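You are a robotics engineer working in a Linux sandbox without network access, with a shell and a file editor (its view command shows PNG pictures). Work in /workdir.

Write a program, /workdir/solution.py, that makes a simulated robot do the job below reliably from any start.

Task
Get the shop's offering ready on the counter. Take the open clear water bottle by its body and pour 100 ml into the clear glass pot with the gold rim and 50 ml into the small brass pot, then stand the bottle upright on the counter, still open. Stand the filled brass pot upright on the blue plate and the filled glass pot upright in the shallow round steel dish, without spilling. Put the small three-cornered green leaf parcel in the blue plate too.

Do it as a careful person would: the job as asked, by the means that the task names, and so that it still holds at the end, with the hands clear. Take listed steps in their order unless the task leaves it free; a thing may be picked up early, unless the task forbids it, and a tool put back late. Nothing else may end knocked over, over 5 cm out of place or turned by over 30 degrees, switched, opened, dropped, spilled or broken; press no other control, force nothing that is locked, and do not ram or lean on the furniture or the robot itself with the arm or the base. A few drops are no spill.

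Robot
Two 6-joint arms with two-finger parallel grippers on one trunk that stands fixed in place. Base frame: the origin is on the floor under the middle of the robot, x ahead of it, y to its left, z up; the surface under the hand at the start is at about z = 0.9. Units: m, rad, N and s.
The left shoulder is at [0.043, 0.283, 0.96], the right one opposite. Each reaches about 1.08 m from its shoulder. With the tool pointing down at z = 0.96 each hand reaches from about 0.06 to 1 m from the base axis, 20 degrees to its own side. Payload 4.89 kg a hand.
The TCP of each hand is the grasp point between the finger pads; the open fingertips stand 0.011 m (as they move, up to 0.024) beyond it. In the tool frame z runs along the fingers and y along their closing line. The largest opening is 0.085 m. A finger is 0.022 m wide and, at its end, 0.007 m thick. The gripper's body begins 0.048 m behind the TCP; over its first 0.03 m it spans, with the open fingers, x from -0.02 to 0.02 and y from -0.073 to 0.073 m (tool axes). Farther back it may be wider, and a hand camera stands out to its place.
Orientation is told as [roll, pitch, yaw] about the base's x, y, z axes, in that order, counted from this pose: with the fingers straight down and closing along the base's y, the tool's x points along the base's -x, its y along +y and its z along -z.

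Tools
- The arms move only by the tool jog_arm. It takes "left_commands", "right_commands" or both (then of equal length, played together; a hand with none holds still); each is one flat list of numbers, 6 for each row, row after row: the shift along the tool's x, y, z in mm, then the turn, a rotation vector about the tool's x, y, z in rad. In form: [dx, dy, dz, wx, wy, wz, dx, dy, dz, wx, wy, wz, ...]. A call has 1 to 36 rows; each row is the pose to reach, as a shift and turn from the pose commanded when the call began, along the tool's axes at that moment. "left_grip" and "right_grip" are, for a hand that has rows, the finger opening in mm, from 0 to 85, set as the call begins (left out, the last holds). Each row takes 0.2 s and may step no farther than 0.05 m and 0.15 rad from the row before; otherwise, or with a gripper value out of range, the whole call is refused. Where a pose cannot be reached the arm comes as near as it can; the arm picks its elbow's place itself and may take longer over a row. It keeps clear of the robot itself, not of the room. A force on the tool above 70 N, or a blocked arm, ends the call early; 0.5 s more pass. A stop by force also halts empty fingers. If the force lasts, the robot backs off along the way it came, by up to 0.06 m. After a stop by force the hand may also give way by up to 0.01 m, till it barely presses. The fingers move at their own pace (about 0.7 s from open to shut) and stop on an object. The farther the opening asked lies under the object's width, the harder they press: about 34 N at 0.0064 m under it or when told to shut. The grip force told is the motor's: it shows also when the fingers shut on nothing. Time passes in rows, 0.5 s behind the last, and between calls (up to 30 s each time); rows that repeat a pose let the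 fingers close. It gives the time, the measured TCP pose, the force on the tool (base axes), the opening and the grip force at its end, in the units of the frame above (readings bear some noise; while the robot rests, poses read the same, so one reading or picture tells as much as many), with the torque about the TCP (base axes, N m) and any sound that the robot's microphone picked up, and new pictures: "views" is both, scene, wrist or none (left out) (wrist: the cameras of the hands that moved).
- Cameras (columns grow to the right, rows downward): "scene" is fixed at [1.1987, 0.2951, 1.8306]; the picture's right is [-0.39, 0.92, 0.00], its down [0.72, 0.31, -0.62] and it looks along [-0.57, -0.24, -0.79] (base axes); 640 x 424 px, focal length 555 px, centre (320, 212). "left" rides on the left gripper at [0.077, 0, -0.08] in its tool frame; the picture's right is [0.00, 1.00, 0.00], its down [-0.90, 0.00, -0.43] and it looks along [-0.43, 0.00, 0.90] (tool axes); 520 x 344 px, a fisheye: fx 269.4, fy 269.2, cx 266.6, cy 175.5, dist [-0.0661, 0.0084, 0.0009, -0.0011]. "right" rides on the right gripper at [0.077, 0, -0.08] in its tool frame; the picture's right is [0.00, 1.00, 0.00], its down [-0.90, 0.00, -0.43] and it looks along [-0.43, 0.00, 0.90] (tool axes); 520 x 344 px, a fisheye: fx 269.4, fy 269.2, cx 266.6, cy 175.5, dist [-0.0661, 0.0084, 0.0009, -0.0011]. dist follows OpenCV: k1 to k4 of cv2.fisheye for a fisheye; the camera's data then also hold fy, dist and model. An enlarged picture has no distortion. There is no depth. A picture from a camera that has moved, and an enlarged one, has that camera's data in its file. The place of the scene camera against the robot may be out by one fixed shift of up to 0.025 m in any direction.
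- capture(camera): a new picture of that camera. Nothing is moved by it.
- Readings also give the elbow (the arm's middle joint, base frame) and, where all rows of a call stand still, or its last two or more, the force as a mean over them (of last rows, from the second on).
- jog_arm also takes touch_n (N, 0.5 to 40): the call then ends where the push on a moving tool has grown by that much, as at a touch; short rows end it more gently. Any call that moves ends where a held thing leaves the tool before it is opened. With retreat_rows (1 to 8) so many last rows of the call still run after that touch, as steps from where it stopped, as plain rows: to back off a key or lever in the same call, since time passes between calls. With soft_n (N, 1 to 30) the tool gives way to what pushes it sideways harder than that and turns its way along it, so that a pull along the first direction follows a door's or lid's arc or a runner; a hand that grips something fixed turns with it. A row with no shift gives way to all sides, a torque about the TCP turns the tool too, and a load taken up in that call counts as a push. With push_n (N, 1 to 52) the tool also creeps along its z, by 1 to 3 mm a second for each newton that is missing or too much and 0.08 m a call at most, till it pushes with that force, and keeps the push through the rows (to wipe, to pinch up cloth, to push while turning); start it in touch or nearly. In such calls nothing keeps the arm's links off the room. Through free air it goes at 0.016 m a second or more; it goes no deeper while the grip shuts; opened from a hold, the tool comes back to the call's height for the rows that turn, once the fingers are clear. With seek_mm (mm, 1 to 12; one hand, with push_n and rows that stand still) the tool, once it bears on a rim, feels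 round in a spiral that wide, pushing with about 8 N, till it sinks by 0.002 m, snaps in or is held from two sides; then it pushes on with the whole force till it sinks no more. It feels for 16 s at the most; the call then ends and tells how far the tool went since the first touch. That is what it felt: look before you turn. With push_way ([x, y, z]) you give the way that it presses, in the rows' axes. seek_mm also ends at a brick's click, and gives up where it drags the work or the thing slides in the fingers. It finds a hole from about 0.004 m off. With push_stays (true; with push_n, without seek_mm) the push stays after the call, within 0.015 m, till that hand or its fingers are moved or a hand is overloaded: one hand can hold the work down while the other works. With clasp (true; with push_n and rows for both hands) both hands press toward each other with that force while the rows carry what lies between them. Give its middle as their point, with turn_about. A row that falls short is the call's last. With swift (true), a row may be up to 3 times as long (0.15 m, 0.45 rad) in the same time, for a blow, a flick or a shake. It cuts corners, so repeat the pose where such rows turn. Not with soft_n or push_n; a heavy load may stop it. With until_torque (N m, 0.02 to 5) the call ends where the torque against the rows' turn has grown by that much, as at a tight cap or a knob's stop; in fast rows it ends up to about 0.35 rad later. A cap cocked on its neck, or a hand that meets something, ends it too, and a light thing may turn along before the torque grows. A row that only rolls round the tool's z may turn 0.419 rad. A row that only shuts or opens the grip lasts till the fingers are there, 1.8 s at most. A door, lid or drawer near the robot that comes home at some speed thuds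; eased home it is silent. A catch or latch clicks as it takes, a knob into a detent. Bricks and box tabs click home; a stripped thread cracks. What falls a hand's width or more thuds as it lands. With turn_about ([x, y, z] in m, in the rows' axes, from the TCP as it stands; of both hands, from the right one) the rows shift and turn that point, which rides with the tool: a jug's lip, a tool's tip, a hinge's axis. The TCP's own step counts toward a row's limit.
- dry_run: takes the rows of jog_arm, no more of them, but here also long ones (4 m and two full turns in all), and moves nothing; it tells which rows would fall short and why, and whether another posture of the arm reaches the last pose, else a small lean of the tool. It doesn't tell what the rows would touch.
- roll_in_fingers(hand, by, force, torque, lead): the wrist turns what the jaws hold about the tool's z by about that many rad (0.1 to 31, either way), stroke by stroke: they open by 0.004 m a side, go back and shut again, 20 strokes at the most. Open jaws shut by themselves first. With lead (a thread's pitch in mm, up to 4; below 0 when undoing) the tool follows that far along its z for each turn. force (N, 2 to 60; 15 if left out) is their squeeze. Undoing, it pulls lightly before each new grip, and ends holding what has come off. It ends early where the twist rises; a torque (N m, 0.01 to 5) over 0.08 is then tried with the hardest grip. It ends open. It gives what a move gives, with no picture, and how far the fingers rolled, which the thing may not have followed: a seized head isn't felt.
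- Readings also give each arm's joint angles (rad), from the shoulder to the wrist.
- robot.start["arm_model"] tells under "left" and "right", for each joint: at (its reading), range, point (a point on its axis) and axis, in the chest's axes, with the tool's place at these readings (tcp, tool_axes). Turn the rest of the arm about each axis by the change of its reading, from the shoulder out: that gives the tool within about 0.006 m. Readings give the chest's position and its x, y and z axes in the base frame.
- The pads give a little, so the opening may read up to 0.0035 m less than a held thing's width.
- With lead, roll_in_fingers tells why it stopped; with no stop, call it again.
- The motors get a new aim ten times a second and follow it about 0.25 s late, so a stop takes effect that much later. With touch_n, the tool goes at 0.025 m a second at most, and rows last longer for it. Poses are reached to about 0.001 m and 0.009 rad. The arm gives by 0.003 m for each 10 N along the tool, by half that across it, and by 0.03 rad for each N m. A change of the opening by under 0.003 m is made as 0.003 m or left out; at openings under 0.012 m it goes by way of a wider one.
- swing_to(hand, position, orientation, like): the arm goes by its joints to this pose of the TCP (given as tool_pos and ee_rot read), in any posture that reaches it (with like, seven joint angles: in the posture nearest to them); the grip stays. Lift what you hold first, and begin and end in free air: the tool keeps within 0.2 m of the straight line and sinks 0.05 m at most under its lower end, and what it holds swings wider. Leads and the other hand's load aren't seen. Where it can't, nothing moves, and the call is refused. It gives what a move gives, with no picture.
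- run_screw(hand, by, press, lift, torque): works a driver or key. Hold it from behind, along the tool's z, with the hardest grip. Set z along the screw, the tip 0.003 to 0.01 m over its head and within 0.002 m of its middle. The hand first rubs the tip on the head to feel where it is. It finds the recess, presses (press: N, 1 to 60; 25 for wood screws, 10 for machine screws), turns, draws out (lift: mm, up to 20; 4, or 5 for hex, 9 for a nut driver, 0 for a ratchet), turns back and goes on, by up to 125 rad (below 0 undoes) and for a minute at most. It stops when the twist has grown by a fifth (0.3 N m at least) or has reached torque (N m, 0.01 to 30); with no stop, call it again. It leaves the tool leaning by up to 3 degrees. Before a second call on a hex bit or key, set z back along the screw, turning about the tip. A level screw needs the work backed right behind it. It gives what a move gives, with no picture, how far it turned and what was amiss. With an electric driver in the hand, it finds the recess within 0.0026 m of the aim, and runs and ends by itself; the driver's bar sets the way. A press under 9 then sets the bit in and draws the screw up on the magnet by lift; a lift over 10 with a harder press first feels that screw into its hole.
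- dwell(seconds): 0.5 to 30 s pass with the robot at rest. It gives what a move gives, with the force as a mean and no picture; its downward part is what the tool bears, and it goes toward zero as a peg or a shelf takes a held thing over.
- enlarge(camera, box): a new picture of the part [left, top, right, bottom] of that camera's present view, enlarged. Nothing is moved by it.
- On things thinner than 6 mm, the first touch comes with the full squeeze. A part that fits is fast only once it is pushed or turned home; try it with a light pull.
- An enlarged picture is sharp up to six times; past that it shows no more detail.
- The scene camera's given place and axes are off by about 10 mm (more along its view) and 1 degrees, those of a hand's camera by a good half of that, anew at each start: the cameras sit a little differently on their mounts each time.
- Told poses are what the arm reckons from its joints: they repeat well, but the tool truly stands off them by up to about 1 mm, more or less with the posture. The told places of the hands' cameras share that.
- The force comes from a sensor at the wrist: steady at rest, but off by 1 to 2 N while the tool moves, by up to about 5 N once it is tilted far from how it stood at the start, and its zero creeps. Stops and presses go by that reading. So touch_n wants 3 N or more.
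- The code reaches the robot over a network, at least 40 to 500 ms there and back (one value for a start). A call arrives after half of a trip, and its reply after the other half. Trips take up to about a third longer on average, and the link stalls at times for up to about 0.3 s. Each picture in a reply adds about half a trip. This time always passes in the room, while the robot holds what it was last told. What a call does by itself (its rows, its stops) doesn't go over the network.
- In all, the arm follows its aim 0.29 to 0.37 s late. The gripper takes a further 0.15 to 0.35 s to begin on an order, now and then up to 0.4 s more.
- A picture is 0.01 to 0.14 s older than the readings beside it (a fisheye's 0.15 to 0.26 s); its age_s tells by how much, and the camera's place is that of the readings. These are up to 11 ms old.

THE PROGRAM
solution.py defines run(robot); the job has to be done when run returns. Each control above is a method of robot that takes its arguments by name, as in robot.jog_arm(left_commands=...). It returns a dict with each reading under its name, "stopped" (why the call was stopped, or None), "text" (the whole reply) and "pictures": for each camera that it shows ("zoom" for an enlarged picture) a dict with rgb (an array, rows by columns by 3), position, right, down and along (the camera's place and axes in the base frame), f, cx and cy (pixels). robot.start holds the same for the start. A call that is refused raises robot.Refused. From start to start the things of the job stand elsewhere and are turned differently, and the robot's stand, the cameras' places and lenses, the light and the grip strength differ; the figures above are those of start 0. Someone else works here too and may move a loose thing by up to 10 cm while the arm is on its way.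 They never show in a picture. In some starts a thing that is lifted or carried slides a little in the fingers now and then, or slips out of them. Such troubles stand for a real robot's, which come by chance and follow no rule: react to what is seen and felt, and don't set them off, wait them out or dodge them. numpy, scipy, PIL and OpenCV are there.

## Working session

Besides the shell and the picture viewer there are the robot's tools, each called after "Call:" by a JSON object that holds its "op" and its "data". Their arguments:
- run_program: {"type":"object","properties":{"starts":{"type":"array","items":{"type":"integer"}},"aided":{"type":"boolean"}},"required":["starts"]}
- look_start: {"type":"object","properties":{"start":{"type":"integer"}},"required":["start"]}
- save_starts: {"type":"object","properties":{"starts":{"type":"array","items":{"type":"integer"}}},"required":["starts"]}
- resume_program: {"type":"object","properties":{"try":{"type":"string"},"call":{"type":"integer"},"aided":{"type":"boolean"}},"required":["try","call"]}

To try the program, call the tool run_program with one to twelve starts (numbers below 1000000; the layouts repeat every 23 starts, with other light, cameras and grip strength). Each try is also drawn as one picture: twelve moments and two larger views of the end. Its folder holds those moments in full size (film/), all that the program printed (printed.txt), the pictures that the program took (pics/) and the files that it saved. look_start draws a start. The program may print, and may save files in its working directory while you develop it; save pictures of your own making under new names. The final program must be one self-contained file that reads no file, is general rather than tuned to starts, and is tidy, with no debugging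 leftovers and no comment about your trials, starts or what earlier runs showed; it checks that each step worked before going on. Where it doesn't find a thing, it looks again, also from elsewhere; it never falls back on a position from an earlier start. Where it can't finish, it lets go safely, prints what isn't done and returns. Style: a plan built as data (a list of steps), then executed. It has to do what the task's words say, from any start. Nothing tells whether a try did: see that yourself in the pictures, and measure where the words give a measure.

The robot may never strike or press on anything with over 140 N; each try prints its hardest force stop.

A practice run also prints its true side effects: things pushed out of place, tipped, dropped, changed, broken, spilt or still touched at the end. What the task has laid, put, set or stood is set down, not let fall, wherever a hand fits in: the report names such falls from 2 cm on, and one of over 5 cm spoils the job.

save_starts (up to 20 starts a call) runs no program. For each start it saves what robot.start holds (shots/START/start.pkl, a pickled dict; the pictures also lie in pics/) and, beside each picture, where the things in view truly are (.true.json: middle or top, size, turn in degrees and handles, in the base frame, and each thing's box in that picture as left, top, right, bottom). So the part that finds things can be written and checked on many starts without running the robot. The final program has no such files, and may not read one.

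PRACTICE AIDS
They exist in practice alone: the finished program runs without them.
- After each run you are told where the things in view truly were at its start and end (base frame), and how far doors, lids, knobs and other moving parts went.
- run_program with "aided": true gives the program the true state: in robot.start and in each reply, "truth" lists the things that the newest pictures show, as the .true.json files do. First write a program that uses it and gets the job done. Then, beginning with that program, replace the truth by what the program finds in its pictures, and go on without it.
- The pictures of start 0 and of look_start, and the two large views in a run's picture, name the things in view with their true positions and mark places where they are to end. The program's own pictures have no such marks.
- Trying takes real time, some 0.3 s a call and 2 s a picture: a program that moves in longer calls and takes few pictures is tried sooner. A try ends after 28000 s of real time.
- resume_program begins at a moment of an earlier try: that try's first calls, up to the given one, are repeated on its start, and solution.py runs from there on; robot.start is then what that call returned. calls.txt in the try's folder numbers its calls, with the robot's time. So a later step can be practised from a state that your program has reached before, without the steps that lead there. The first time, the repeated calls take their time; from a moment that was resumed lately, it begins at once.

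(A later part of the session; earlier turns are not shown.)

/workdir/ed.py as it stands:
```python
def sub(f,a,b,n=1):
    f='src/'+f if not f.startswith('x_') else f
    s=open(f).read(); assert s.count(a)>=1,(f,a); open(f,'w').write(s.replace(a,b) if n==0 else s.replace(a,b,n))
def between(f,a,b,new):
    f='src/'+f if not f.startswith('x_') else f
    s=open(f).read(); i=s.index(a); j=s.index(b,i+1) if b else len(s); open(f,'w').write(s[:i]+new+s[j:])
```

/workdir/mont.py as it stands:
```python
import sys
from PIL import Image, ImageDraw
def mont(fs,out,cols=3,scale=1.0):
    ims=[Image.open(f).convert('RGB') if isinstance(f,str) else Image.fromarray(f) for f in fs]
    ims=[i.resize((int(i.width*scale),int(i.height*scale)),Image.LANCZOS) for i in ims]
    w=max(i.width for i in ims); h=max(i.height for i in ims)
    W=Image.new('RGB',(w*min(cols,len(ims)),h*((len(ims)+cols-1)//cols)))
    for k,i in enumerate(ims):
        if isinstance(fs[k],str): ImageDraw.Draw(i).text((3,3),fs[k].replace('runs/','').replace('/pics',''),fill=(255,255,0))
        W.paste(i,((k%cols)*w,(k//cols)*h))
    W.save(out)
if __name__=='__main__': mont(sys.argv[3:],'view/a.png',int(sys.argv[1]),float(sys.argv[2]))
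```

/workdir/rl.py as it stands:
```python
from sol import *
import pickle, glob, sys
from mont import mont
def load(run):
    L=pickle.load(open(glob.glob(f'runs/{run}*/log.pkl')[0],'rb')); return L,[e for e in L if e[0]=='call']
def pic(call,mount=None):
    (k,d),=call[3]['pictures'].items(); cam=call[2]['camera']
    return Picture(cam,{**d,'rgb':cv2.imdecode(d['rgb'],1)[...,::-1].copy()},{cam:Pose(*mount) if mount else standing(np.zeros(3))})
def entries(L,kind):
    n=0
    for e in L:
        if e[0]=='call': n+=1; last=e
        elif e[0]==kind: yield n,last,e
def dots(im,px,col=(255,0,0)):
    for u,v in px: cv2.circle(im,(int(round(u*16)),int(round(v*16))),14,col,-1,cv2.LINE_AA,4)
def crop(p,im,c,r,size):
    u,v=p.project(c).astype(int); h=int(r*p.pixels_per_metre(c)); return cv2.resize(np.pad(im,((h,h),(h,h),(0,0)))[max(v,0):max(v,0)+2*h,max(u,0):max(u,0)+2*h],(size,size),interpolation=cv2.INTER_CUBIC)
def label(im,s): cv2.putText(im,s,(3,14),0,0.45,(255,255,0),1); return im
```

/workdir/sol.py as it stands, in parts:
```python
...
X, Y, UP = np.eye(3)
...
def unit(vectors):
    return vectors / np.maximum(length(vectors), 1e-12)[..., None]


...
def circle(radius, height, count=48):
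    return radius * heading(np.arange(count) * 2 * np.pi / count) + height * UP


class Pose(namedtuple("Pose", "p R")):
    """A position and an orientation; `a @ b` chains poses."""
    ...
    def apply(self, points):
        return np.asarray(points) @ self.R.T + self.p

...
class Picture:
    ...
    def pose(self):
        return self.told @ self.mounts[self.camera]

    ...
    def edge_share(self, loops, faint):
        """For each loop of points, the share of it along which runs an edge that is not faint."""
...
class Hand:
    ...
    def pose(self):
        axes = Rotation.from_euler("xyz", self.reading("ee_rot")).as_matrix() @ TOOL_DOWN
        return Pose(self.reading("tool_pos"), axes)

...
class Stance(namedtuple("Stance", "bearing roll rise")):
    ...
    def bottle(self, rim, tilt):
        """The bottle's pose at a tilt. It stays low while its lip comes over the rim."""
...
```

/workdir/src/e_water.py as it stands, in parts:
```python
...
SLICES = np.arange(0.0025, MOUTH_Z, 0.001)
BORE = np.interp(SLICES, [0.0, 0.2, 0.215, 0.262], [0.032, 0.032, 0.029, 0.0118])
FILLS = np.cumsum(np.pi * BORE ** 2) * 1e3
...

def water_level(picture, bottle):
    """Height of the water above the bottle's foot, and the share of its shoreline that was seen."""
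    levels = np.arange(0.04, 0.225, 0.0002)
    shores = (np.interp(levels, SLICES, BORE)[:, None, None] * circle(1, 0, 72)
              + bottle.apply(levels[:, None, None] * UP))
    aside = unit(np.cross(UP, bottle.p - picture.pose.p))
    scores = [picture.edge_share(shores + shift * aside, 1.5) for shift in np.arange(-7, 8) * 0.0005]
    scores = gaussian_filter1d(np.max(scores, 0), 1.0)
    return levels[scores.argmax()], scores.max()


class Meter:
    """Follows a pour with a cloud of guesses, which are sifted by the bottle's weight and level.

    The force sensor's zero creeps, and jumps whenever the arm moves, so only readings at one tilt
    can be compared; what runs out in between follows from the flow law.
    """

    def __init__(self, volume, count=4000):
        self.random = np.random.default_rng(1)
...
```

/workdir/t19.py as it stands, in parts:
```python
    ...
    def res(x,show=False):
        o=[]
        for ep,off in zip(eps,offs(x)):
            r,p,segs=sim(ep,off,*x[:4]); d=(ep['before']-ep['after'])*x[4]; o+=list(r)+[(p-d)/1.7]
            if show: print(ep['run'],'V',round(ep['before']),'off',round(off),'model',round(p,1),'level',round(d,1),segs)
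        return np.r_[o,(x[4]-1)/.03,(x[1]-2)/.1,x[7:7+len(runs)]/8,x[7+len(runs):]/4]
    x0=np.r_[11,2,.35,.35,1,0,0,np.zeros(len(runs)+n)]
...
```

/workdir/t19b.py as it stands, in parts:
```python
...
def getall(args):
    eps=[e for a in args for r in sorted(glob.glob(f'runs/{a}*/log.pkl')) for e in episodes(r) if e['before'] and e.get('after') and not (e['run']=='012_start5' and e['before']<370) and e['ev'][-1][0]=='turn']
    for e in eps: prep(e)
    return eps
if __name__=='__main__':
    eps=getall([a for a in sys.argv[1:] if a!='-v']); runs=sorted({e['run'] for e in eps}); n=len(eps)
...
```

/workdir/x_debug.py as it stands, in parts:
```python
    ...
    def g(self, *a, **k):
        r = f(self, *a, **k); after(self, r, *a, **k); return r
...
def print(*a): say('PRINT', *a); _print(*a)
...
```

View /workdir/view/a.png

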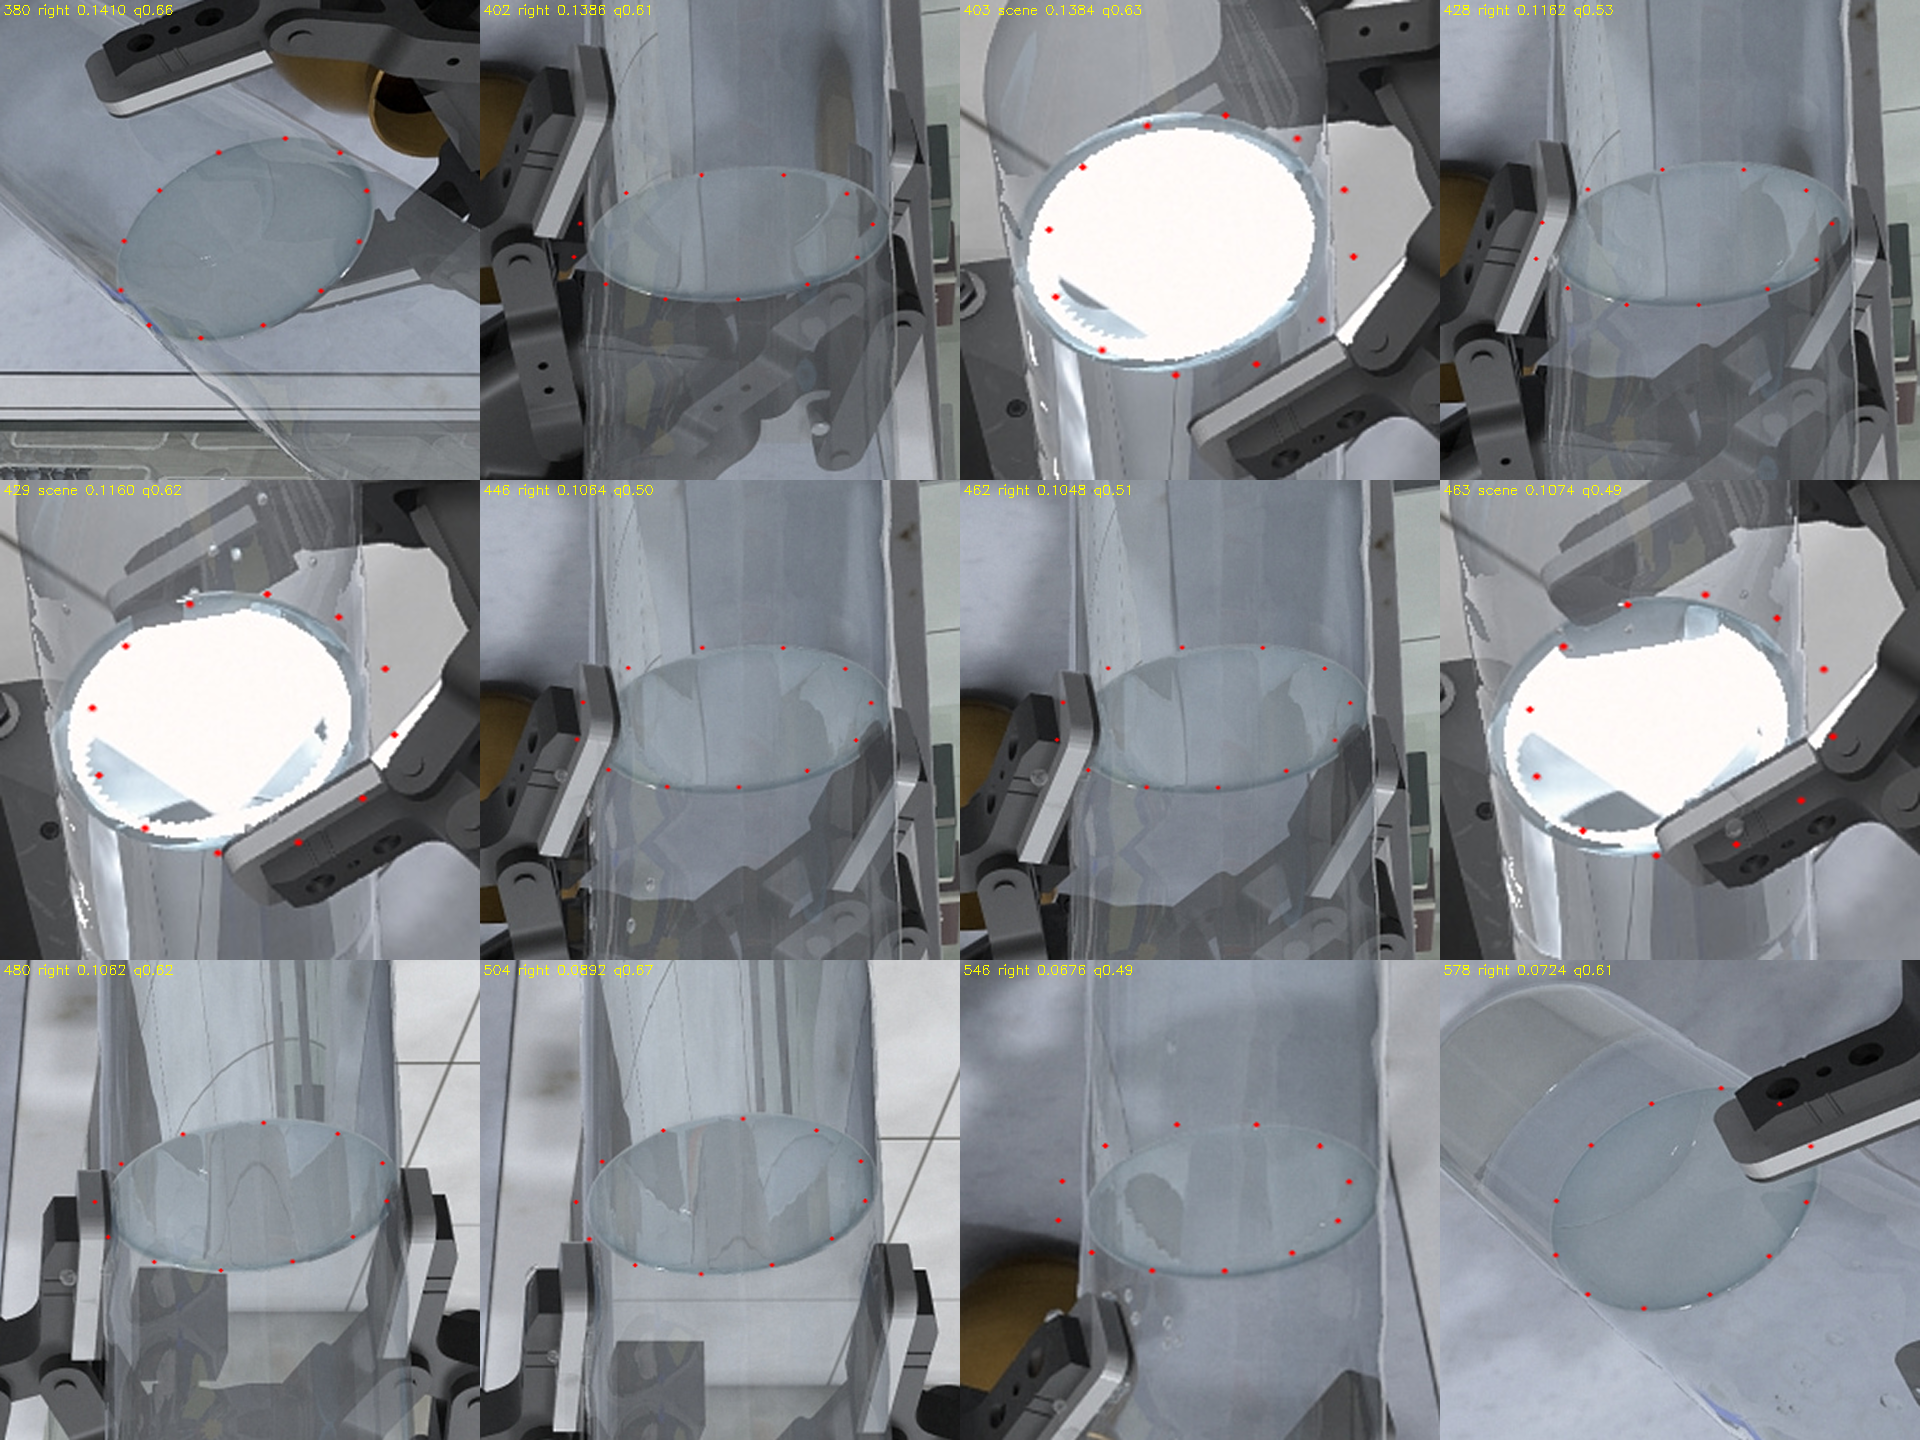

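```bash
cd /workdir && cat > t36.py <<'E'
# free fit of the shoreline in logged level pictures: sideways shift, level, radius
from rl import *
from scipy.optimize import minimize
from multiprocessing import Pool
def one(f):
    L,C=load(f); out=[]; held=False; grp=0
    for n,call,e in entries(L,'level'):
        if e[2][1]<.5: continue
        p=pic(call,e[4]); b=Pose(*e[3]); lev=e[2][0]; aside=unit(np.cross(UP,b.p-p.pose.p))
        def loops(s,z,r): return circle(r,0,180)+b.apply(z*UP)+s*aside
        G=list(product(np.arange(-.009,.0091,.0005),lev+np.arange(-.004,.0041,.0003),np.arange(.030,.0345,.0004)))
        sc=p.edge_share(np.array([loops(*g) for g in G]),1.5); g=np.array(G[sc.argmax()])
        r=minimize(lambda x:-p.edge_share(loops(*x*1e-3)[None],1.5)[0],g*1e3,method='Nelder-Mead',options=dict(initial_simplex=g*1e3+np.r_[np.zeros((1,3)),.25*np.eye(3)],xatol=.02))
        out.append((f,n,p.camera,abs(b.p[2]-.9)>.004,lev*1e3,*r.x,-r.fun,e[2][1],unit(p.pose.p-b.apply(lev*UP))[2]))
    return out
if __name__=='__main__':
    fs=[f.split('/')[1] for a in sys.argv[1:] for f in sorted(glob.glob(f'runs/{a}*/log.pkl'))]
    R=[r for o in Pool(4).map(one,fs) for r in o]; pickle.dump(R,open('shore.pkl','wb'))
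    for held in (False,True):
        for cam in (('scene',),('left','right')):
            A=np.array([r[4:] for r in R if r[3]==held and r[2] in cam])
            print('held',held,cam,len(A),'shift pct',np.percentile(np.abs(A[:,1]),[50,90,100]).round(1),'dlevel',np.percentile(A[:,2]-A[:,0],[2,16,50,84,98]).round(1),'radius',np.percentile(A[:,3],[5,25,50,75,95]).round(2),'q',np.median(A[:,4]).round(2))
    A=np.array([r[4:] for r in R if r[2]!='scene'])
    for lo in range(70,190,15):
        m=(A[:,0]>=lo)&(A[:,0]<lo+15)
        if m.any(): print(lo,m.sum(),np.percentile(A[m,3],[25,50,75]).round(2))
E
nproc; time python3 t36.py 015 016
```

```text
2
held False ('scene',) 18 shift pct [0.1 0.8 1. ] dlevel [-1.5 -1.1  0.2  1.4  1.9] radius [32.46 32.54 32.61 32.7  32.91] q 0.83
held False ('left', 'right') 31 shift pct [0.3 0.8 1.5] dlevel [-1.  -0.3  0.1  1.   1.3] radius [31.19 32.12 32.55 32.74 33.01] q 0.71
held True ('scene',) 60 shift pct [1.  2.4 4.4] dlevel [-1.3 -0.7 -0.   0.4  2.4] radius [30.16 31.27 31.94 32.39 32.78] q 0.71
held True ('left', 'right') 79 shift pct [1.  2.5 5.5] dlevel [-1.3 -1.  -0.3  0.2  0.7] radius [30.17 30.83 31.25 32.18 32.78] q 0.68
85 9 [31.7  31.94 32.12]
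100 19 [30.8  31.34 32.22]
115 13 [30.42 32.41 32.81]
130 37 [31.06 31.38 32.43]
145 11 [30.89 31.18 31.62]
160 12 [31.2  31.77 32.57]
175 9 [32.44 32.54 32.76]
real	2m17.354s
user	3m29.622s
sys	0m48.156s
```

```bash
cd /workdir && awk '$1>640 && $1<672' runs/017_start1008/log.txt | grep -E 'weigh|turn|DOSE|begin|GAUGE' | cut -c1-90; awk '$1>610 && $1<660' runs/017_start1004/log.txt | grep -E 'weigh|turn|DOSE|begin|GAUGE' | cut -c1-90; cat t20.py
```

```text
 642.4   begin 80.78 poured 0.0
 643.6   weigh -8.79 80.78 poured 0.0+-0.0 excess -129+-14
 644.9   turn 86.35 poured 0.7+-0.4 excess 84+-13
 646.1   weigh -8.82 86.35 poured 9.7+-3.3 excess 75+-11
 647.4   weigh -8.71 86.35 poured 20.5+-3.3 excess 62+-6
 648.7   weigh -8.58 86.35 poured 33.5+-3.6 excess 57+-5
 649.9   weigh -8.55 86.35 poured 38.5+-3.6 excess 49+-5
 651.2   turn 86.67 poured 46.1+-4.1 excess 55+-4
 652.5   weigh -8.52 86.67 poured 50.6+-4.3 excess 51+-5
 653.8   weigh -8.42 86.67 poured 57.6+-5.1 excess 46+-5
 655.0   weigh -8.39 86.67 poured 61.6+-4.7 excess 42+-5
 656.3   turn 87.50 poured 68.0+-5.0 excess 71+-4
 657.5   weigh -8.69 87.50 poured 74.4+-5.3 excess 64+-5
 658.7   weigh -8.62 87.54 poured 82.5+-5.2 excess 57+-4
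 662.0   DOSE poured 95.8+-5.7 excess -208+-3
 668.5   hold turn 3.63 ring [  8.6  -0.  -20.8] w 0.0632 sd 0.5
 670.8   GAUGE 111.0 -> poured 109.0+-3.2 excess -206+-5
 611.9   hold turn 2.38 ring [  6.1   0.  -10. ] w 0.062 sd 0.5
 615.4   begin 81.49 poured 0.0
 616.5   weigh -5.17 81.49 poured 0.0+-0.0 excess -118+-14
 617.8   turn 85.93 poured 0.3+-0.3 excess 56+-14
 619.0   weigh -4.98 86.23 poured 5.5+-2.5 excess 64+-12
 620.2   weigh -4.77 86.23 poured 32.4+-5.1 excess 80+-8
 621.4   weigh -4.70 86.23 poured 41.9+-4.1 excess 64+-6
 622.6   weigh -4.63 86.23 poured 48.4+-3.8 excess 54+-6
 623.8   turn 86.33 poured 56.8+-4.3 excess 50+-5
 625.0   weigh -4.59 86.33 poured 60.2+-4.5 excess 46+-6
 626.3   weigh -4.58 86.33 poured 63.5+-4.9 excess 39+-6
 627.5   weigh -4.51 86.33 poured 68.4+-4.7 excess 37+-5
 628.7   turn 87.31 poured 74.2+-5.0 excess 73+-5
 629.9   weigh -4.51 87.31 poured 81.4+-5.2 excess 66+-5
 632.3   DOSE poured 94.8+-5.7 excess -196+-4
 638.7   hold turn 2.91 ring [ 7.6  0.  -7.5] w 0.062 sd 0.5
 640.6   GAUGE 72.1 -> poured 74.1+-3.4 excess -209+-7
 647.5   hold turn 2.46 ring [  6.3   0.  -10. ] w 0.062 sd 0.5
 650.9   begin 83.30 poured 74.1
 652.0   weigh -4.39 83.28 poured 74.1+-2.0 excess -129+-8
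 653.3   turn 87.79 poured 74.4+-2.0 excess 60+-8
 654.4   weigh -4.46 87.79 poured 79.1+-2.4 excess 55+-7
 655.6   weigh -4.38 87.79 poured 87.0+-3.0 excess 49+-5
 658.2   DOSE poured 96.2+-4.1 excess -214+-4
# offline test of the meter on a model pour
import sys,time
from sol import *
import sol
class Sim:
    def __init__(s,V,rng):
        s.rng=rng; s.V=V; s.out=0; s.time=0; s.T=[-1.]; s.A=[0.]; s.off=rng.normal(0,8); s.rate=11.7*(1+rng.normal(0,.12)); s.lag=rng.uniform(.5,.9)
        s.trip=rng.uniform(.04,.5); s.zero=0; s.hold=standing([0,0,0]); s.link=s; s.jit=0; s.maxq=0; s.ag=np.linspace(.8,2,300); s.b=tilted_volume(s.ag,0.); s.f=tilted_volume(s.ag,.005); s.calls=0
    def adv(s,d):
        n=max(1,int(d/.03)); o=[]
        for k in range(n):
            s.time+=d/n; a=np.interp(s.time-s.lag,s.T,s.A); b=np.interp(a,s.ag,s.b); f=np.interp(a,s.ag,s.f)
            q=s.rate*(max(s.V+s.off+s.jit-b,0)/(f-b))**2; s.maxq=max(q,s.maxq); s.V-=q*d/n; s.out+=q*d/n; s.zero+=s.rng.normal(0,1.1*np.sqrt(d/n)); o.append(s.out+s.zero)
        return np.mean(o)
    def net(s): s.adv(s.trip*(1+s.rng.exponential(.2))+.05+(s.rng.random()<.03)*.3); s.calls+=1
    @property
    def tilt(s): return s.A[-1]
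    @property
    def pose(s): return Pose(np.zeros(3),turn(s.tilt*Y))
    def weigh(s): s.net(); return (s.adv(.5)+s.rng.normal(0,1.1))*ML_WEIGHT
    def play(s,poses):
        s.net(); s.T.append(s.time); s.A.append(s.A[-1]); e=s.rng.normal(0,.003); a0=s.A[-1]
        for k,p in enumerate(poses):
            a=np.arccos(p.R[2,2]); s.T.append(s.time+.2*(k+1)); s.A.append(a+e*(abs(a-a0)>1e-4))
        s.adv(.2*len(poses)+.5); s.zero=s.rng.normal(0,20)
def trial(seed,want):
    rng=np.random.default_rng(seed); V=rng.uniform(400,620)-(100 if want==50 else 0); s=Sim(V,rng); m=Meter(V); st=Stance(0,np.pi/2,0); e0=rng.normal(0,1.2)
    for k in range(4):
        s.T+=[s.time,s.time+.01]; s.A+=[0,brim_tilt(np.mean(m.volume))-.06]; s.jit=rng.normal(0,3); s.adv(3)
        Job.meter_out(s,s,st,np.array([0,0,1.]),m,want)
        s.adv(1); m.gauge(s.out+e0+rng.normal(0,1.2))
        if np.mean(m.poured)>want-SHORTFALL: break
    return s.out-want,k,s.maxq,s.calls,np.mean(m.poured)-s.out
if __name__=='__main__':
    from multiprocessing import Pool
    for want in (100,50):
        r=np.array(Pool().starmap(trial,[(i,want) for i in range(120)]))
        print(want,'err mean',r[:,0].mean().round(1),'sd',r[:,0].std().round(1),'range',r[:,0].min().round(1),r[:,0].max().round(1),'topups',np.bincount(r[:,1].astype(int)),'maxq',r[:,2].mean().round(),r[:,2].max().round(),'calls',r[:,3].mean().round(),'est sd',r[:,4].std().round(1))
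```

```bash
cd /workdir && cat > t37.py <<'E'
# dose by dose: what the meter reckoned against what the level told
import glob,re,sys,numpy as np
rows=[]
for f in sorted(f for a in sys.argv[1:] for f in glob.glob(f'runs/{a}*/log.txt')):
    vol=None; pend=None
    for l in open(f):
        w=l.split()
        if len(w)<2: continue
        if w[1]=='begin': start=float(w[-1])
        if w[1]=='DOSE': pend=(float(w[3].split('+-')[0])-start,float(w[3].split('+-')[1]),start)
        if w[1]=='VOLUME':
            v=None if w[2]=='None' else float(w[2])
            if pend and v and vol: rows.append((*pend,vol-v))
            pend=None; vol=v
R=np.array(rows)
for lo,hi in ((0,5),(5,12),(12,30),(30,60),(60,200)):
    m=(R[:,0]>=lo)&(R[:,0]<hi); e=R[m,3]-R[m,0]
    if m.any(): print(f'{lo}-{hi}: n {m.sum()} reckoned {R[m,0].mean():.1f} sigma {R[m,1].mean():.1f} error {e.mean():.1f}+-{e.std():.1f}',np.sort(e).round().astype(int).tolist())
E
python3 t37.py 015 016 017
```

```text
0-5: n 16 reckoned 2.6 sigma 3.1 error 0.7+-2.9 [-3, -3, -2, -2, -1, -1, 0, 0, 0, 1, 1, 2, 4, 4, 6, 6]
5-12: n 12 reckoned 6.6 sigma 3.0 error 0.2+-1.9 [-3, -3, -1, -1, 0, 0, 0, 0, 2, 2, 3, 3]
12-30: n 2 reckoned 14.8 sigma 3.3 error 1.0+-0.1 [1, 1]
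30-60: n 19 reckoned 45.0 sigma 5.2 error 2.9+-4.8 [-6, -5, -2, 1, 1, 1, 1, 1, 1, 2, 3, 3, 4, 4, 6, 7, 8, 11, 14]
60-200: n 19 reckoned 89.4 sigma 6.8 error -0.5+-8.8 [-23, -19, -6, -6, -3, -2, -2, -1, 0, 0, 1, 2, 2, 3, 4, 4, 5, 15, 15]
```

```bash
cd /workdir && cat > t38.py <<'E'
# unrolled shoreline bands and the score over level and radius
from rl import *
ims=[]
for run,k in (('016_start1001',3),('016_start1004',4),('016_start1006',3),('016_start1009',4),('015_start1007',3),('015_start1002',4)):
    L,C=load(run); E=[x for x in entries(L,'level') if x[1][2]['camera']!='scene']
    n,call,e=E[k]; p=pic(call,e[4]); b=Pose(*e[3]); lev=e[2][0]; aside=unit(np.cross(UP,b.p-p.pose.p))
    im=crop(p,p.rgb.astype(np.uint8),b.apply(lev*UP),.04,640)[160:480]; g=im.astype(float); g=np.clip((g-g.mean((0,1)))*3+128,0,255).astype(np.uint8)
    zs=lev+np.arange(-.004,.0041,.0001); rs=np.arange(.028,.036,.0001)
    S=np.max([p.edge_share(np.array([circle(r,0,72)+b.apply(z*UP)+s*aside for z in zs[::-1] for r in rs]),1.5).reshape(len(zs),-1) for s in np.arange(-6,7)*.0005],0)
    S=cv2.resize(cv2.applyColorMap((np.clip((S-.2)/.6,0,1)*255).astype(np.uint8),cv2.COLORMAP_JET)[...,::-1].copy(),(320,320))
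    ims.append(label(np.concatenate([g,S],1).copy(),f'{run} {n} z {lev:.4f} dip {np.degrees(np.arcsin(unit(p.pose.p-b.apply(lev*UP))[2])):.0f}'))
mont(ims,'view/a.png',2,1)
E
python3 t38.py; sed -n 1,40p t16.py
```

```text
# fit the flow model to logged pours, with measured tilts
from rl import *
def tool(r,s): return Pose(np.array(r[s+'_tool_pos']),Rotation.from_euler('xyz',r[s+'_ee_rot']).as_matrix()@TOOL_DOWN)
def episodes(run):
    L=pickle.load(open(run,'rb')); eps=[]; ep=None; vol=None; hold=BOTTLE_HOLD
    for e in L:
        if e[0]=='call':
            last=e
            if e[1]=='jog_arm': side='left' if 'left_commands' in e[2] else 'right'
        elif e[0]=='hold': hold=Pose(*e[1])
        elif e[0]=='volume':
            if ep and ep['ev']: ep['after']=e[1]; eps.append(ep)
            ep=None; vol=e[1]
        elif e[0]=='meter': ep=dict(run=run.split('/')[1],before=vol,ev=[],args=e[1])
        elif e[0] in('weigh','turn') and ep:
            tl=np.arccos((tool(last[3],side)@hold).R[2,2])
            ep['ev'].append((e[0],e[1],e[2],tl if e[0]=='weigh' or e[2]>.3 else e[3]))
    return eps
def simulate(ep,off,rate,power,lag):
    ev=ep['ev']; T=[ev[0][1]-1]; A=[ev[0][3]]
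    for k,e in enumerate(ev):
        if e[0]=='turn':
            nxt=ev[k+1][3] if k+1<len(ev) else e[3]
            T+=[e[1]+lag,e[1]+lag+e[2]]; A+=[A[-1],nxt]
    ts=np.arange(T[0],T[-1]+.3,.04); a=np.interp(ts,T,A); ag=np.linspace(a.min(),a.max()+1e-3,40)
    brim=np.interp(a,ag,tv(ag,0.)); full=np.interp(a,ag,tv(ag,.005)); V=ep['before']+off; out=[]
    for b,f in zip(brim,full): out.append(V); V-=.04*rate*(max(V-b,0)/(f-b))**power
    p=out[0]-np.array(out); res=[]; seg=[]
    for e in ev[1:]+[('turn',)]:
        if e[0]=='weigh': seg.append(e[2]/.00981-np.interp(e[1],ts,p))
        elif seg: res+=list(np.array(seg)-np.mean(seg)); seg=[]
    return np.array(res),p[-1]
def tv(tilt,head):
    tilt, head = np.asarray(tilt)[..., None], np.asarray(head)[..., None]
    shore = np.clip((BORE[-1] + ((SLICES - MOUTH_Z) * np.cos(tilt) - head) / np.sin(tilt))/BORE,-1,1)
    return 1e3 * np.sum(BORE ** 2 * (np.arccos(shore) - shore * np.sqrt(1 - shore ** 2)), -1)
if __name__=='__main__':
    eps=[e for a in sys.argv[1:] for r in sorted(glob.glob(f'runs/{a}*/log.pkl')) for e in episodes(r) if e['before'] and e.get('after') and not (e['run']=='012_start5' and e['before']<300)]
    def res(x,show=False):
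        o=[]
```

View /workdir/view/a.png

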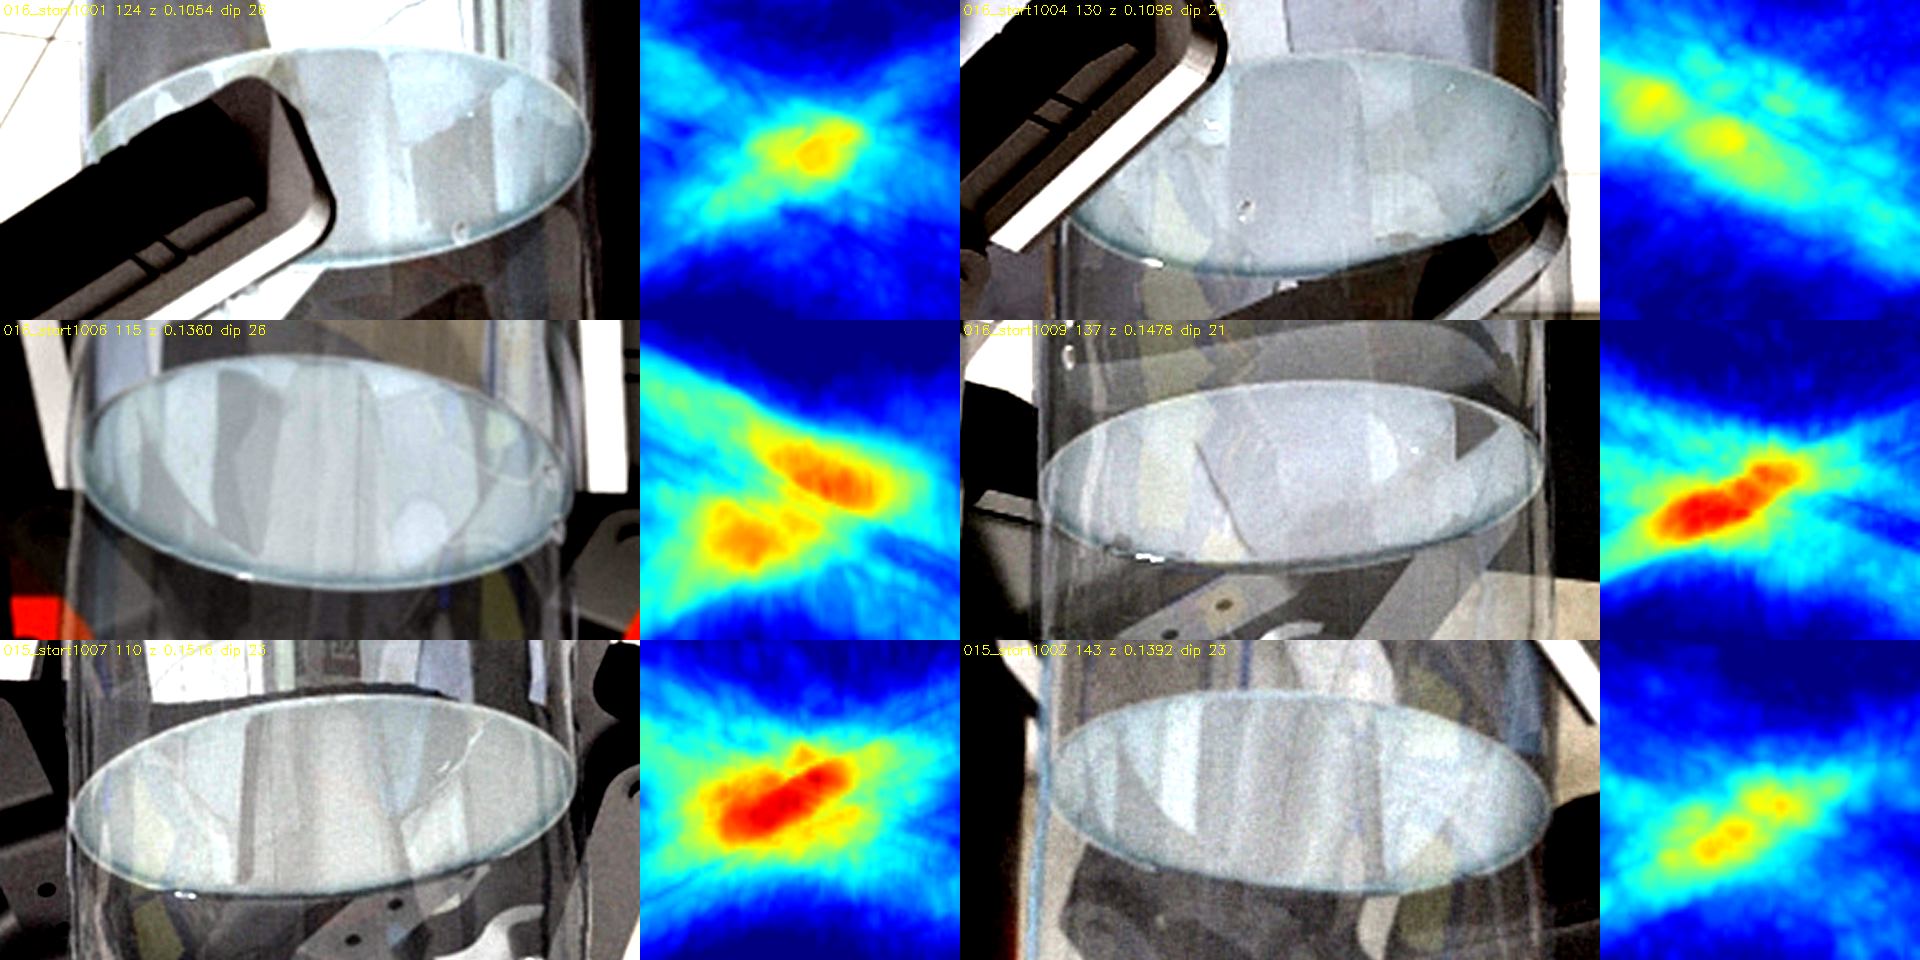

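```bash
cd /workdir && cat > t39.py <<'E'
# score volumes (shift, radius, level) of logged level pictures -> shore.pkl
from rl import *
from multiprocessing import Pool
RS=np.arange(.030,.0336,.0005); SH=np.arange(-12,13)*.0005; DZ=np.arange(-25,26)*.0002
def one(f):
    L,C=load(f); out=[]; grp={}; dose=0; start=0
    reck=[]
    for l in open(f'runs/{f}/log.txt'):
        w=l.split()
        if len(w)<2: continue
        if w[1]=='begin': start=float(w[-1])
        if w[1]=='DOSE': dose=float(w[3].split('+-')[0])-start
        if w[1]=='VOLUME': reck.append(dose); dose=0
    n=0; k=0
    for e in L:
        if e[0]=='call': n+=1; call=e
        elif e[0]=='volume': out.append((f,reck[k],e[1],grp)); grp={}; k+=1
        elif e[0]=='level' and e[2][1]>.42 and e[2][0]<.195:
            p=pic(call,e[4]); b=Pose(*e[3]); zs=e[2][0]+DZ; aside=unit(np.cross(UP,b.p-p.pose.p))
            base=RS[:,None,None,None]*circle(1,0,72)+b.apply(zs[:,None,None]*UP)
            S=np.array([p.edge_share(base.reshape(-1,72,3)+s*aside,1.5).reshape(len(RS),-1) for s in SH])
            grp[p.camera]=(n,zs,S.astype(np.float32),b.p,unit(p.pose.p-b.apply(e[2][0]*UP))[2])
    return out
if __name__=='__main__':
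    fs=[f.split('/')[1] for a in sys.argv[1:] for f in sorted(glob.glob(f'runs/{a}*/log.pkl'))]
    pickle.dump(Pool(2).map(one,fs),open('shore.pkl','wb'))
E
time python3 t39.py 015 016 017
cat > t40.py <<'E'
import pickle,numpy as np
from scipy.ndimage import gaussian_filter1d as g1, gaussian_filter as gf
D=pickle.load(open('shore.pkl','rb'))
def two(S,a,b,k): return S[:,a]+np.roll(S[:,b],-k,-1)
M={'now':lambda S:g1(S[5:20,4].max(0),1),
 'r32.5':lambda S:g1(S[:,5].max(0),1),
 'r31':lambda S:g1(S[:,2].max(0),1),
 'r32 s3':lambda S:g1(S[:,4].max(0),3),
 'mean31-32.5 s1':lambda S:g1(S[:,2:6].mean(1).max(0),1),
 'mean31-32.5 s3':lambda S:g1(S[:,2:6].mean(1).max(0),3),
 'mean31-32.5 s5':lambda S:g1(S[:,2:6].mean(1).max(0),5),
 'pre 31-32.5 s3':lambda S:g1(S[:,2:6].mean(1),3,axis=-1).max(0),
 'pre 31,32.5 s4':lambda S:g1(S[:,[2,5]].mean(1),4,axis=-1).max(0),
 'pre all s5':lambda S:g1(S.mean(1),5,axis=-1).max(0),
 'pre 32 s5':lambda S:g1(S[:,4],5,axis=-1).max(0),
 'two 4':lambda S:g1(two(S,2,5,4),2,axis=-1).max(0),
 'two 6':lambda S:g1(two(S,2,5,6),2,axis=-1).max(0),
 'two 6 s4':lambda S:g1(two(S,2,5,6),4,axis=-1).max(0)}
for name,f in M.items():
    cams=[];small=[];smalls=[];same=[];st=[]
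    for run in D:
        lv=[{c:3380*v[1][f(v[2]).argmax()] for c,v in g[3].items()} for g in run]
        for k in range(1,len(run)):
            a,b=lv[k-1],lv[k]; h=[c for c in('left','right') if c in a and c in b]
            if not h: continue
            d=a[h[0]]-b[h[0]]
            if run[k][1]>0:
                if 'scene' in a and 'scene' in b: cams.append(d-(a['scene']-b['scene']))
                if run[k][1]<16:
                    small.append(d-run[k][1])
                    if 'scene' in a and 'scene' in b: smalls.append(a['scene']-b['scene']-run[k][1])
            elif abs(d)<20: same.append(d)
    r=lambda x:f'{len(x)} {np.mean(x):5.1f} sd {np.std(x):4.1f} mad {1.48*np.median(np.abs(x-np.median(x))):3.1f}'
    print(f'{name:16s} hand-scene {r(cams)} | small hand {r(small)} | small scene {r(smalls)} | no pour {r(same)}')
E
python3 t40.py
```

```text
now              hand-scene 56  -0.0 sd  2.9 mad 2.0 | small hand 29   0.9 sd  2.6 mad 2.8 | small scene 23   1.2 sd  2.8 mad 3.2 | no pour 59  -0.3 sd  4.8 mad 4.0
r32.5            hand-scene 56   0.1 sd  2.3 mad 2.0 | small hand 29   1.5 sd  2.9 mad 3.3 | small scene 23   0.5 sd  3.1 mad 4.0 | no pour 59  -0.0 sd  4.8 mad 3.0
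r31              hand-scene 56   0.6 sd  4.6 mad 3.0 | small hand 29   0.8 sd  2.6 mad 2.8 | small scene 23   0.6 sd  3.6 mad 3.3 | no pour 59   0.3 sd  4.5 mad 4.0
r32 s3           hand-scene 56  -0.2 sd  2.6 mad 2.0 | small hand 29   0.8 sd  2.6 mad 2.8 | small scene 23   1.1 sd  2.4 mad 2.8 | no pour 59  -0.2 sd  4.6 mad 3.0
mean31-32.5 s1   hand-scene 56  -0.3 sd  3.1 mad 2.0 | small hand 29   0.8 sd  2.5 mad 2.2 | small scene 23   1.1 sd  3.4 mad 3.4 | no pour 59  -0.0 sd  4.6 mad 4.0
mean31-32.5 s3   hand-scene 56  -0.2 sd  2.8 mad 1.0 | small hand 29   0.9 sd  2.6 mad 2.7 | small scene 23   1.2 sd  3.4 mad 3.5 | no pour 59  -0.1 sd  4.6 mad 3.0
mean31-32.5 s5   hand-scene 56  -0.2 sd  2.8 mad 2.0 | small hand 29   1.0 sd  2.7 mad 2.8 | small scene 23   1.4 sd  3.4 mad 3.3 | no pour 59  -0.1 sd  4.6 mad 4.0
pre 31-32.5 s3   hand-scene 56  -0.3 sd  3.0 mad 2.0 | small hand 29   0.7 sd  2.7 mad 2.5 | small scene 23   1.2 sd  3.6 mad 3.3 | no pour 59  -0.1 sd  4.6 mad 4.0
pre 31,32.5 s4   hand-scene 56  -0.3 sd  3.3 mad 2.0 | small hand 29   1.1 sd  2.7 mad 3.1 | small scene 23   1.2 sd  3.8 mad 3.7 | no pour 59  -0.1 sd  4.7 mad 4.0
pre all s5       hand-scene 56  -0.4 sd  3.4 mad 2.0 | small hand 29   1.0 sd  2.8 mad 3.5 | small scene 23   0.9 sd  3.3 mad 3.6 | no pour 59  -0.0 sd  4.8 mad 4.0
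pre 32 s5        hand-scene 56  -0.1 sd  2.4 mad 2.0 | small hand 29   0.9 sd  2.8 mad 2.7 | small scene 23   0.8 sd  2.1 mad 2.3 | no pour 59  -0.1 sd  4.7 mad 4.0
two 4            hand-scene 56   0.0 sd  3.7 mad 2.0 | small hand 29   0.9 sd  2.7 mad 3.3 | small scene 23   1.1 sd  4.9 mad 3.1 | no pour 59  -0.2 sd  4.5 mad 3.0
two 6            hand-scene 56   0.3 sd  3.6 mad 2.0 | small hand 29   1.0 sd  2.9 mad 3.6 | small scene 23   1.4 sd  4.8 mad 2.9 | no pour 59  -0.1 sd  4.3 mad 3.0
two 6 s4         hand-scene 56  -0.0 sd  3.6 mad 2.0 | small hand 29   1.0 sd  2.8 mad 2.8 | small scene 23   1.2 sd  3.6 mad 2.9 | no pour 59  -0.2 sd  4.4 mad 3.0
real	0m37.426s
user	1m6.228s
sys	0m1.298s
```

```bash
cd /workdir
python3 - <<'E'
from ed import *
sub('e_water.py','[0.032, 0.032, 0.029, 0.0118]','[0.0328, 0.0328, 0.0297, 0.0118]')
between('e_water.py','def water_level(','class Meter:','''def water_level(picture, bottle, levels):
    """Which of the levels the water has, and the share of its shoreline that was seen there."""
    shores = (np.interp(levels, SLICES, BORE - MENISCUS)[:, None, None] * circle(1, 0, 72)
              + bottle.apply(levels[:, None, None] * UP))
    aside = unit(np.cross(UP, bottle.p - picture.pose.p))
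    scores = np.array([picture.edge_share(shores + shift * aside, 1.5)
                       for shift in np.linspace(-0.006, 0.006, 25)])
    best = gaussian_filter1d(scores, 4.0).max(0).argmax()
    return levels[best], scores[:, max(best - 3, 0):best + 4].max()


''')
sub('e_water.py','FILLS = ','MENISCUS = 0.0007                       # the shoreline shows so far inside the wall\nFILLS = ')
E
cat ed.py; sed -n 1,50p src/e_water.py; sed -i "s/elif e\[0\]=='volume':/elif e[0]=='volume':\n            e=(e[0],e[1] and e[1]*(1.0506 if run.split('\/')[1]<'018' else 1))/" t16.py; sh build.sh; sed -e 's#(x\[4\]-1)/.03#(x[4]-1)/.003#' t19.py > t19b.py; python3 t19b.py 014 015_start10{02,03,04,05,06,07,08,09,10} 016 017_start1002 017_start1007 | tail
```

```text
def sub(f,a,b,n=1):
    f='src/'+f if not f.startswith('x_') else f
    s=open(f).read(); assert s.count(a)>=1,(f,a); open(f,'w').write(s.replace(a,b) if n==0 else s.replace(a,b,n))
def between(f,a,b,new):
    f='src/'+f if not f.startswith('x_') else f
    s=open(f).read(); i=s.index(a); j=s.index(b,i+1) if b else len(s); open(f,'w').write(s[:i]+new+s[j:])

# ---------------------------------------------------------------------------------------------
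# Water
# ---------------------------------------------------------------------------------------------

MOUTH_Z = KINDS["bottle"].height
SLICES = np.arange(0.0025, MOUTH_Z, 0.001)
BORE = np.interp(SLICES, [0.0, 0.2, 0.215, 0.262], [0.0328, 0.0328, 0.0297, 0.0118])
MENISCUS = 0.0007                       # the shoreline shows so far inside the wall
FILLS = np.cumsum(np.pi * BORE ** 2) * 1e3
LIP = np.array([0.0128, 0.0, MOUTH_Z])
SILL = 0.0011                           # water begins to run when it stands so far above the lip
WEIR_HEAD, WEIR_FLOW = 0.005, 11.7      # ml/s at this head; the flow goes with the head's square
FLOW_LAG = 0.72                         # seconds from a row to the change of the stream
ML_WEIGHT = 0.00981
WEIGH_ERROR, LEVEL_ERROR = 1.2, 2.0     # ml
LEAST_EXCESS, CALM_EXCESS = 24.0, 72.0  # ml above the sill, for a thin and for a full stream
BLIND_SECONDS = 3.5                     # from a tilt to the earliest stop that rests on weighing
FORESIGHT = 5.0                         # seconds for which a pour is reckoned ahead
LEAST_TURN = 0.007                      # rad; the joints do not follow less
BACK_STEP = 0.11                        # rad in a row, when the bottle is taken back


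def upright_volume(level):
    """Millilitres in the upright bottle at a water level."""
    return float(np.interp(level, SLICES + 0.0005, FILLS))


def upright_level(volume):
    return float(np.interp(volume, FILLS, SLICES + 0.0005))


def tilted_volume(tilt, head):
    """Millilitres in the tilted bottle when the water stands `head` above the sill."""
    tilt = np.asarray(tilt)[..., None]
    shore = BORE[-1] + ((SLICES - MOUTH_Z) * np.cos(tilt) - SILL - head) / np.sin(tilt)
    shore = np.clip(shore / BORE, -1, 1)
    return 1e3 * np.sum(BORE ** 2 * (np.arccos(shore) - shore * np.sqrt(1 - shore ** 2)), -1)


def brim_tilt(volume):
    """The tilt at which the water begins to run."""
    return brentq(lambda tilt: tilted_volume(tilt, 0.0) - volume, 0.5, 2.2)


def water_level(picture, bottle, levels):
    """Which of the levels the water has, and the share of its shoreline that was seen there."""
    shores = (np.interp(levels, SLICES, BORE - MENISCUS)[:, None, None] * circle(1, 0, 72)
              + bottle.apply(levels[:, None, None] * UP))
    aside = unit(np.cross(UP, bottle.p - picture.pose.p))
rate,power,lag,lagback,scale,off,slope [14.488  1.998  0.439  0.739  1.    -7.388 -0.067] +- [1.47 0.1  0.09 0.35 0.   3.14 1.18] runs [-5. -2.  8. -7. -3.  3. -2. -7. -7.  5.  6.  8.  0. -9.  7.  1.  5. -6.
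  4.] jitter 2.9 cost 276.2435597282706 524
```

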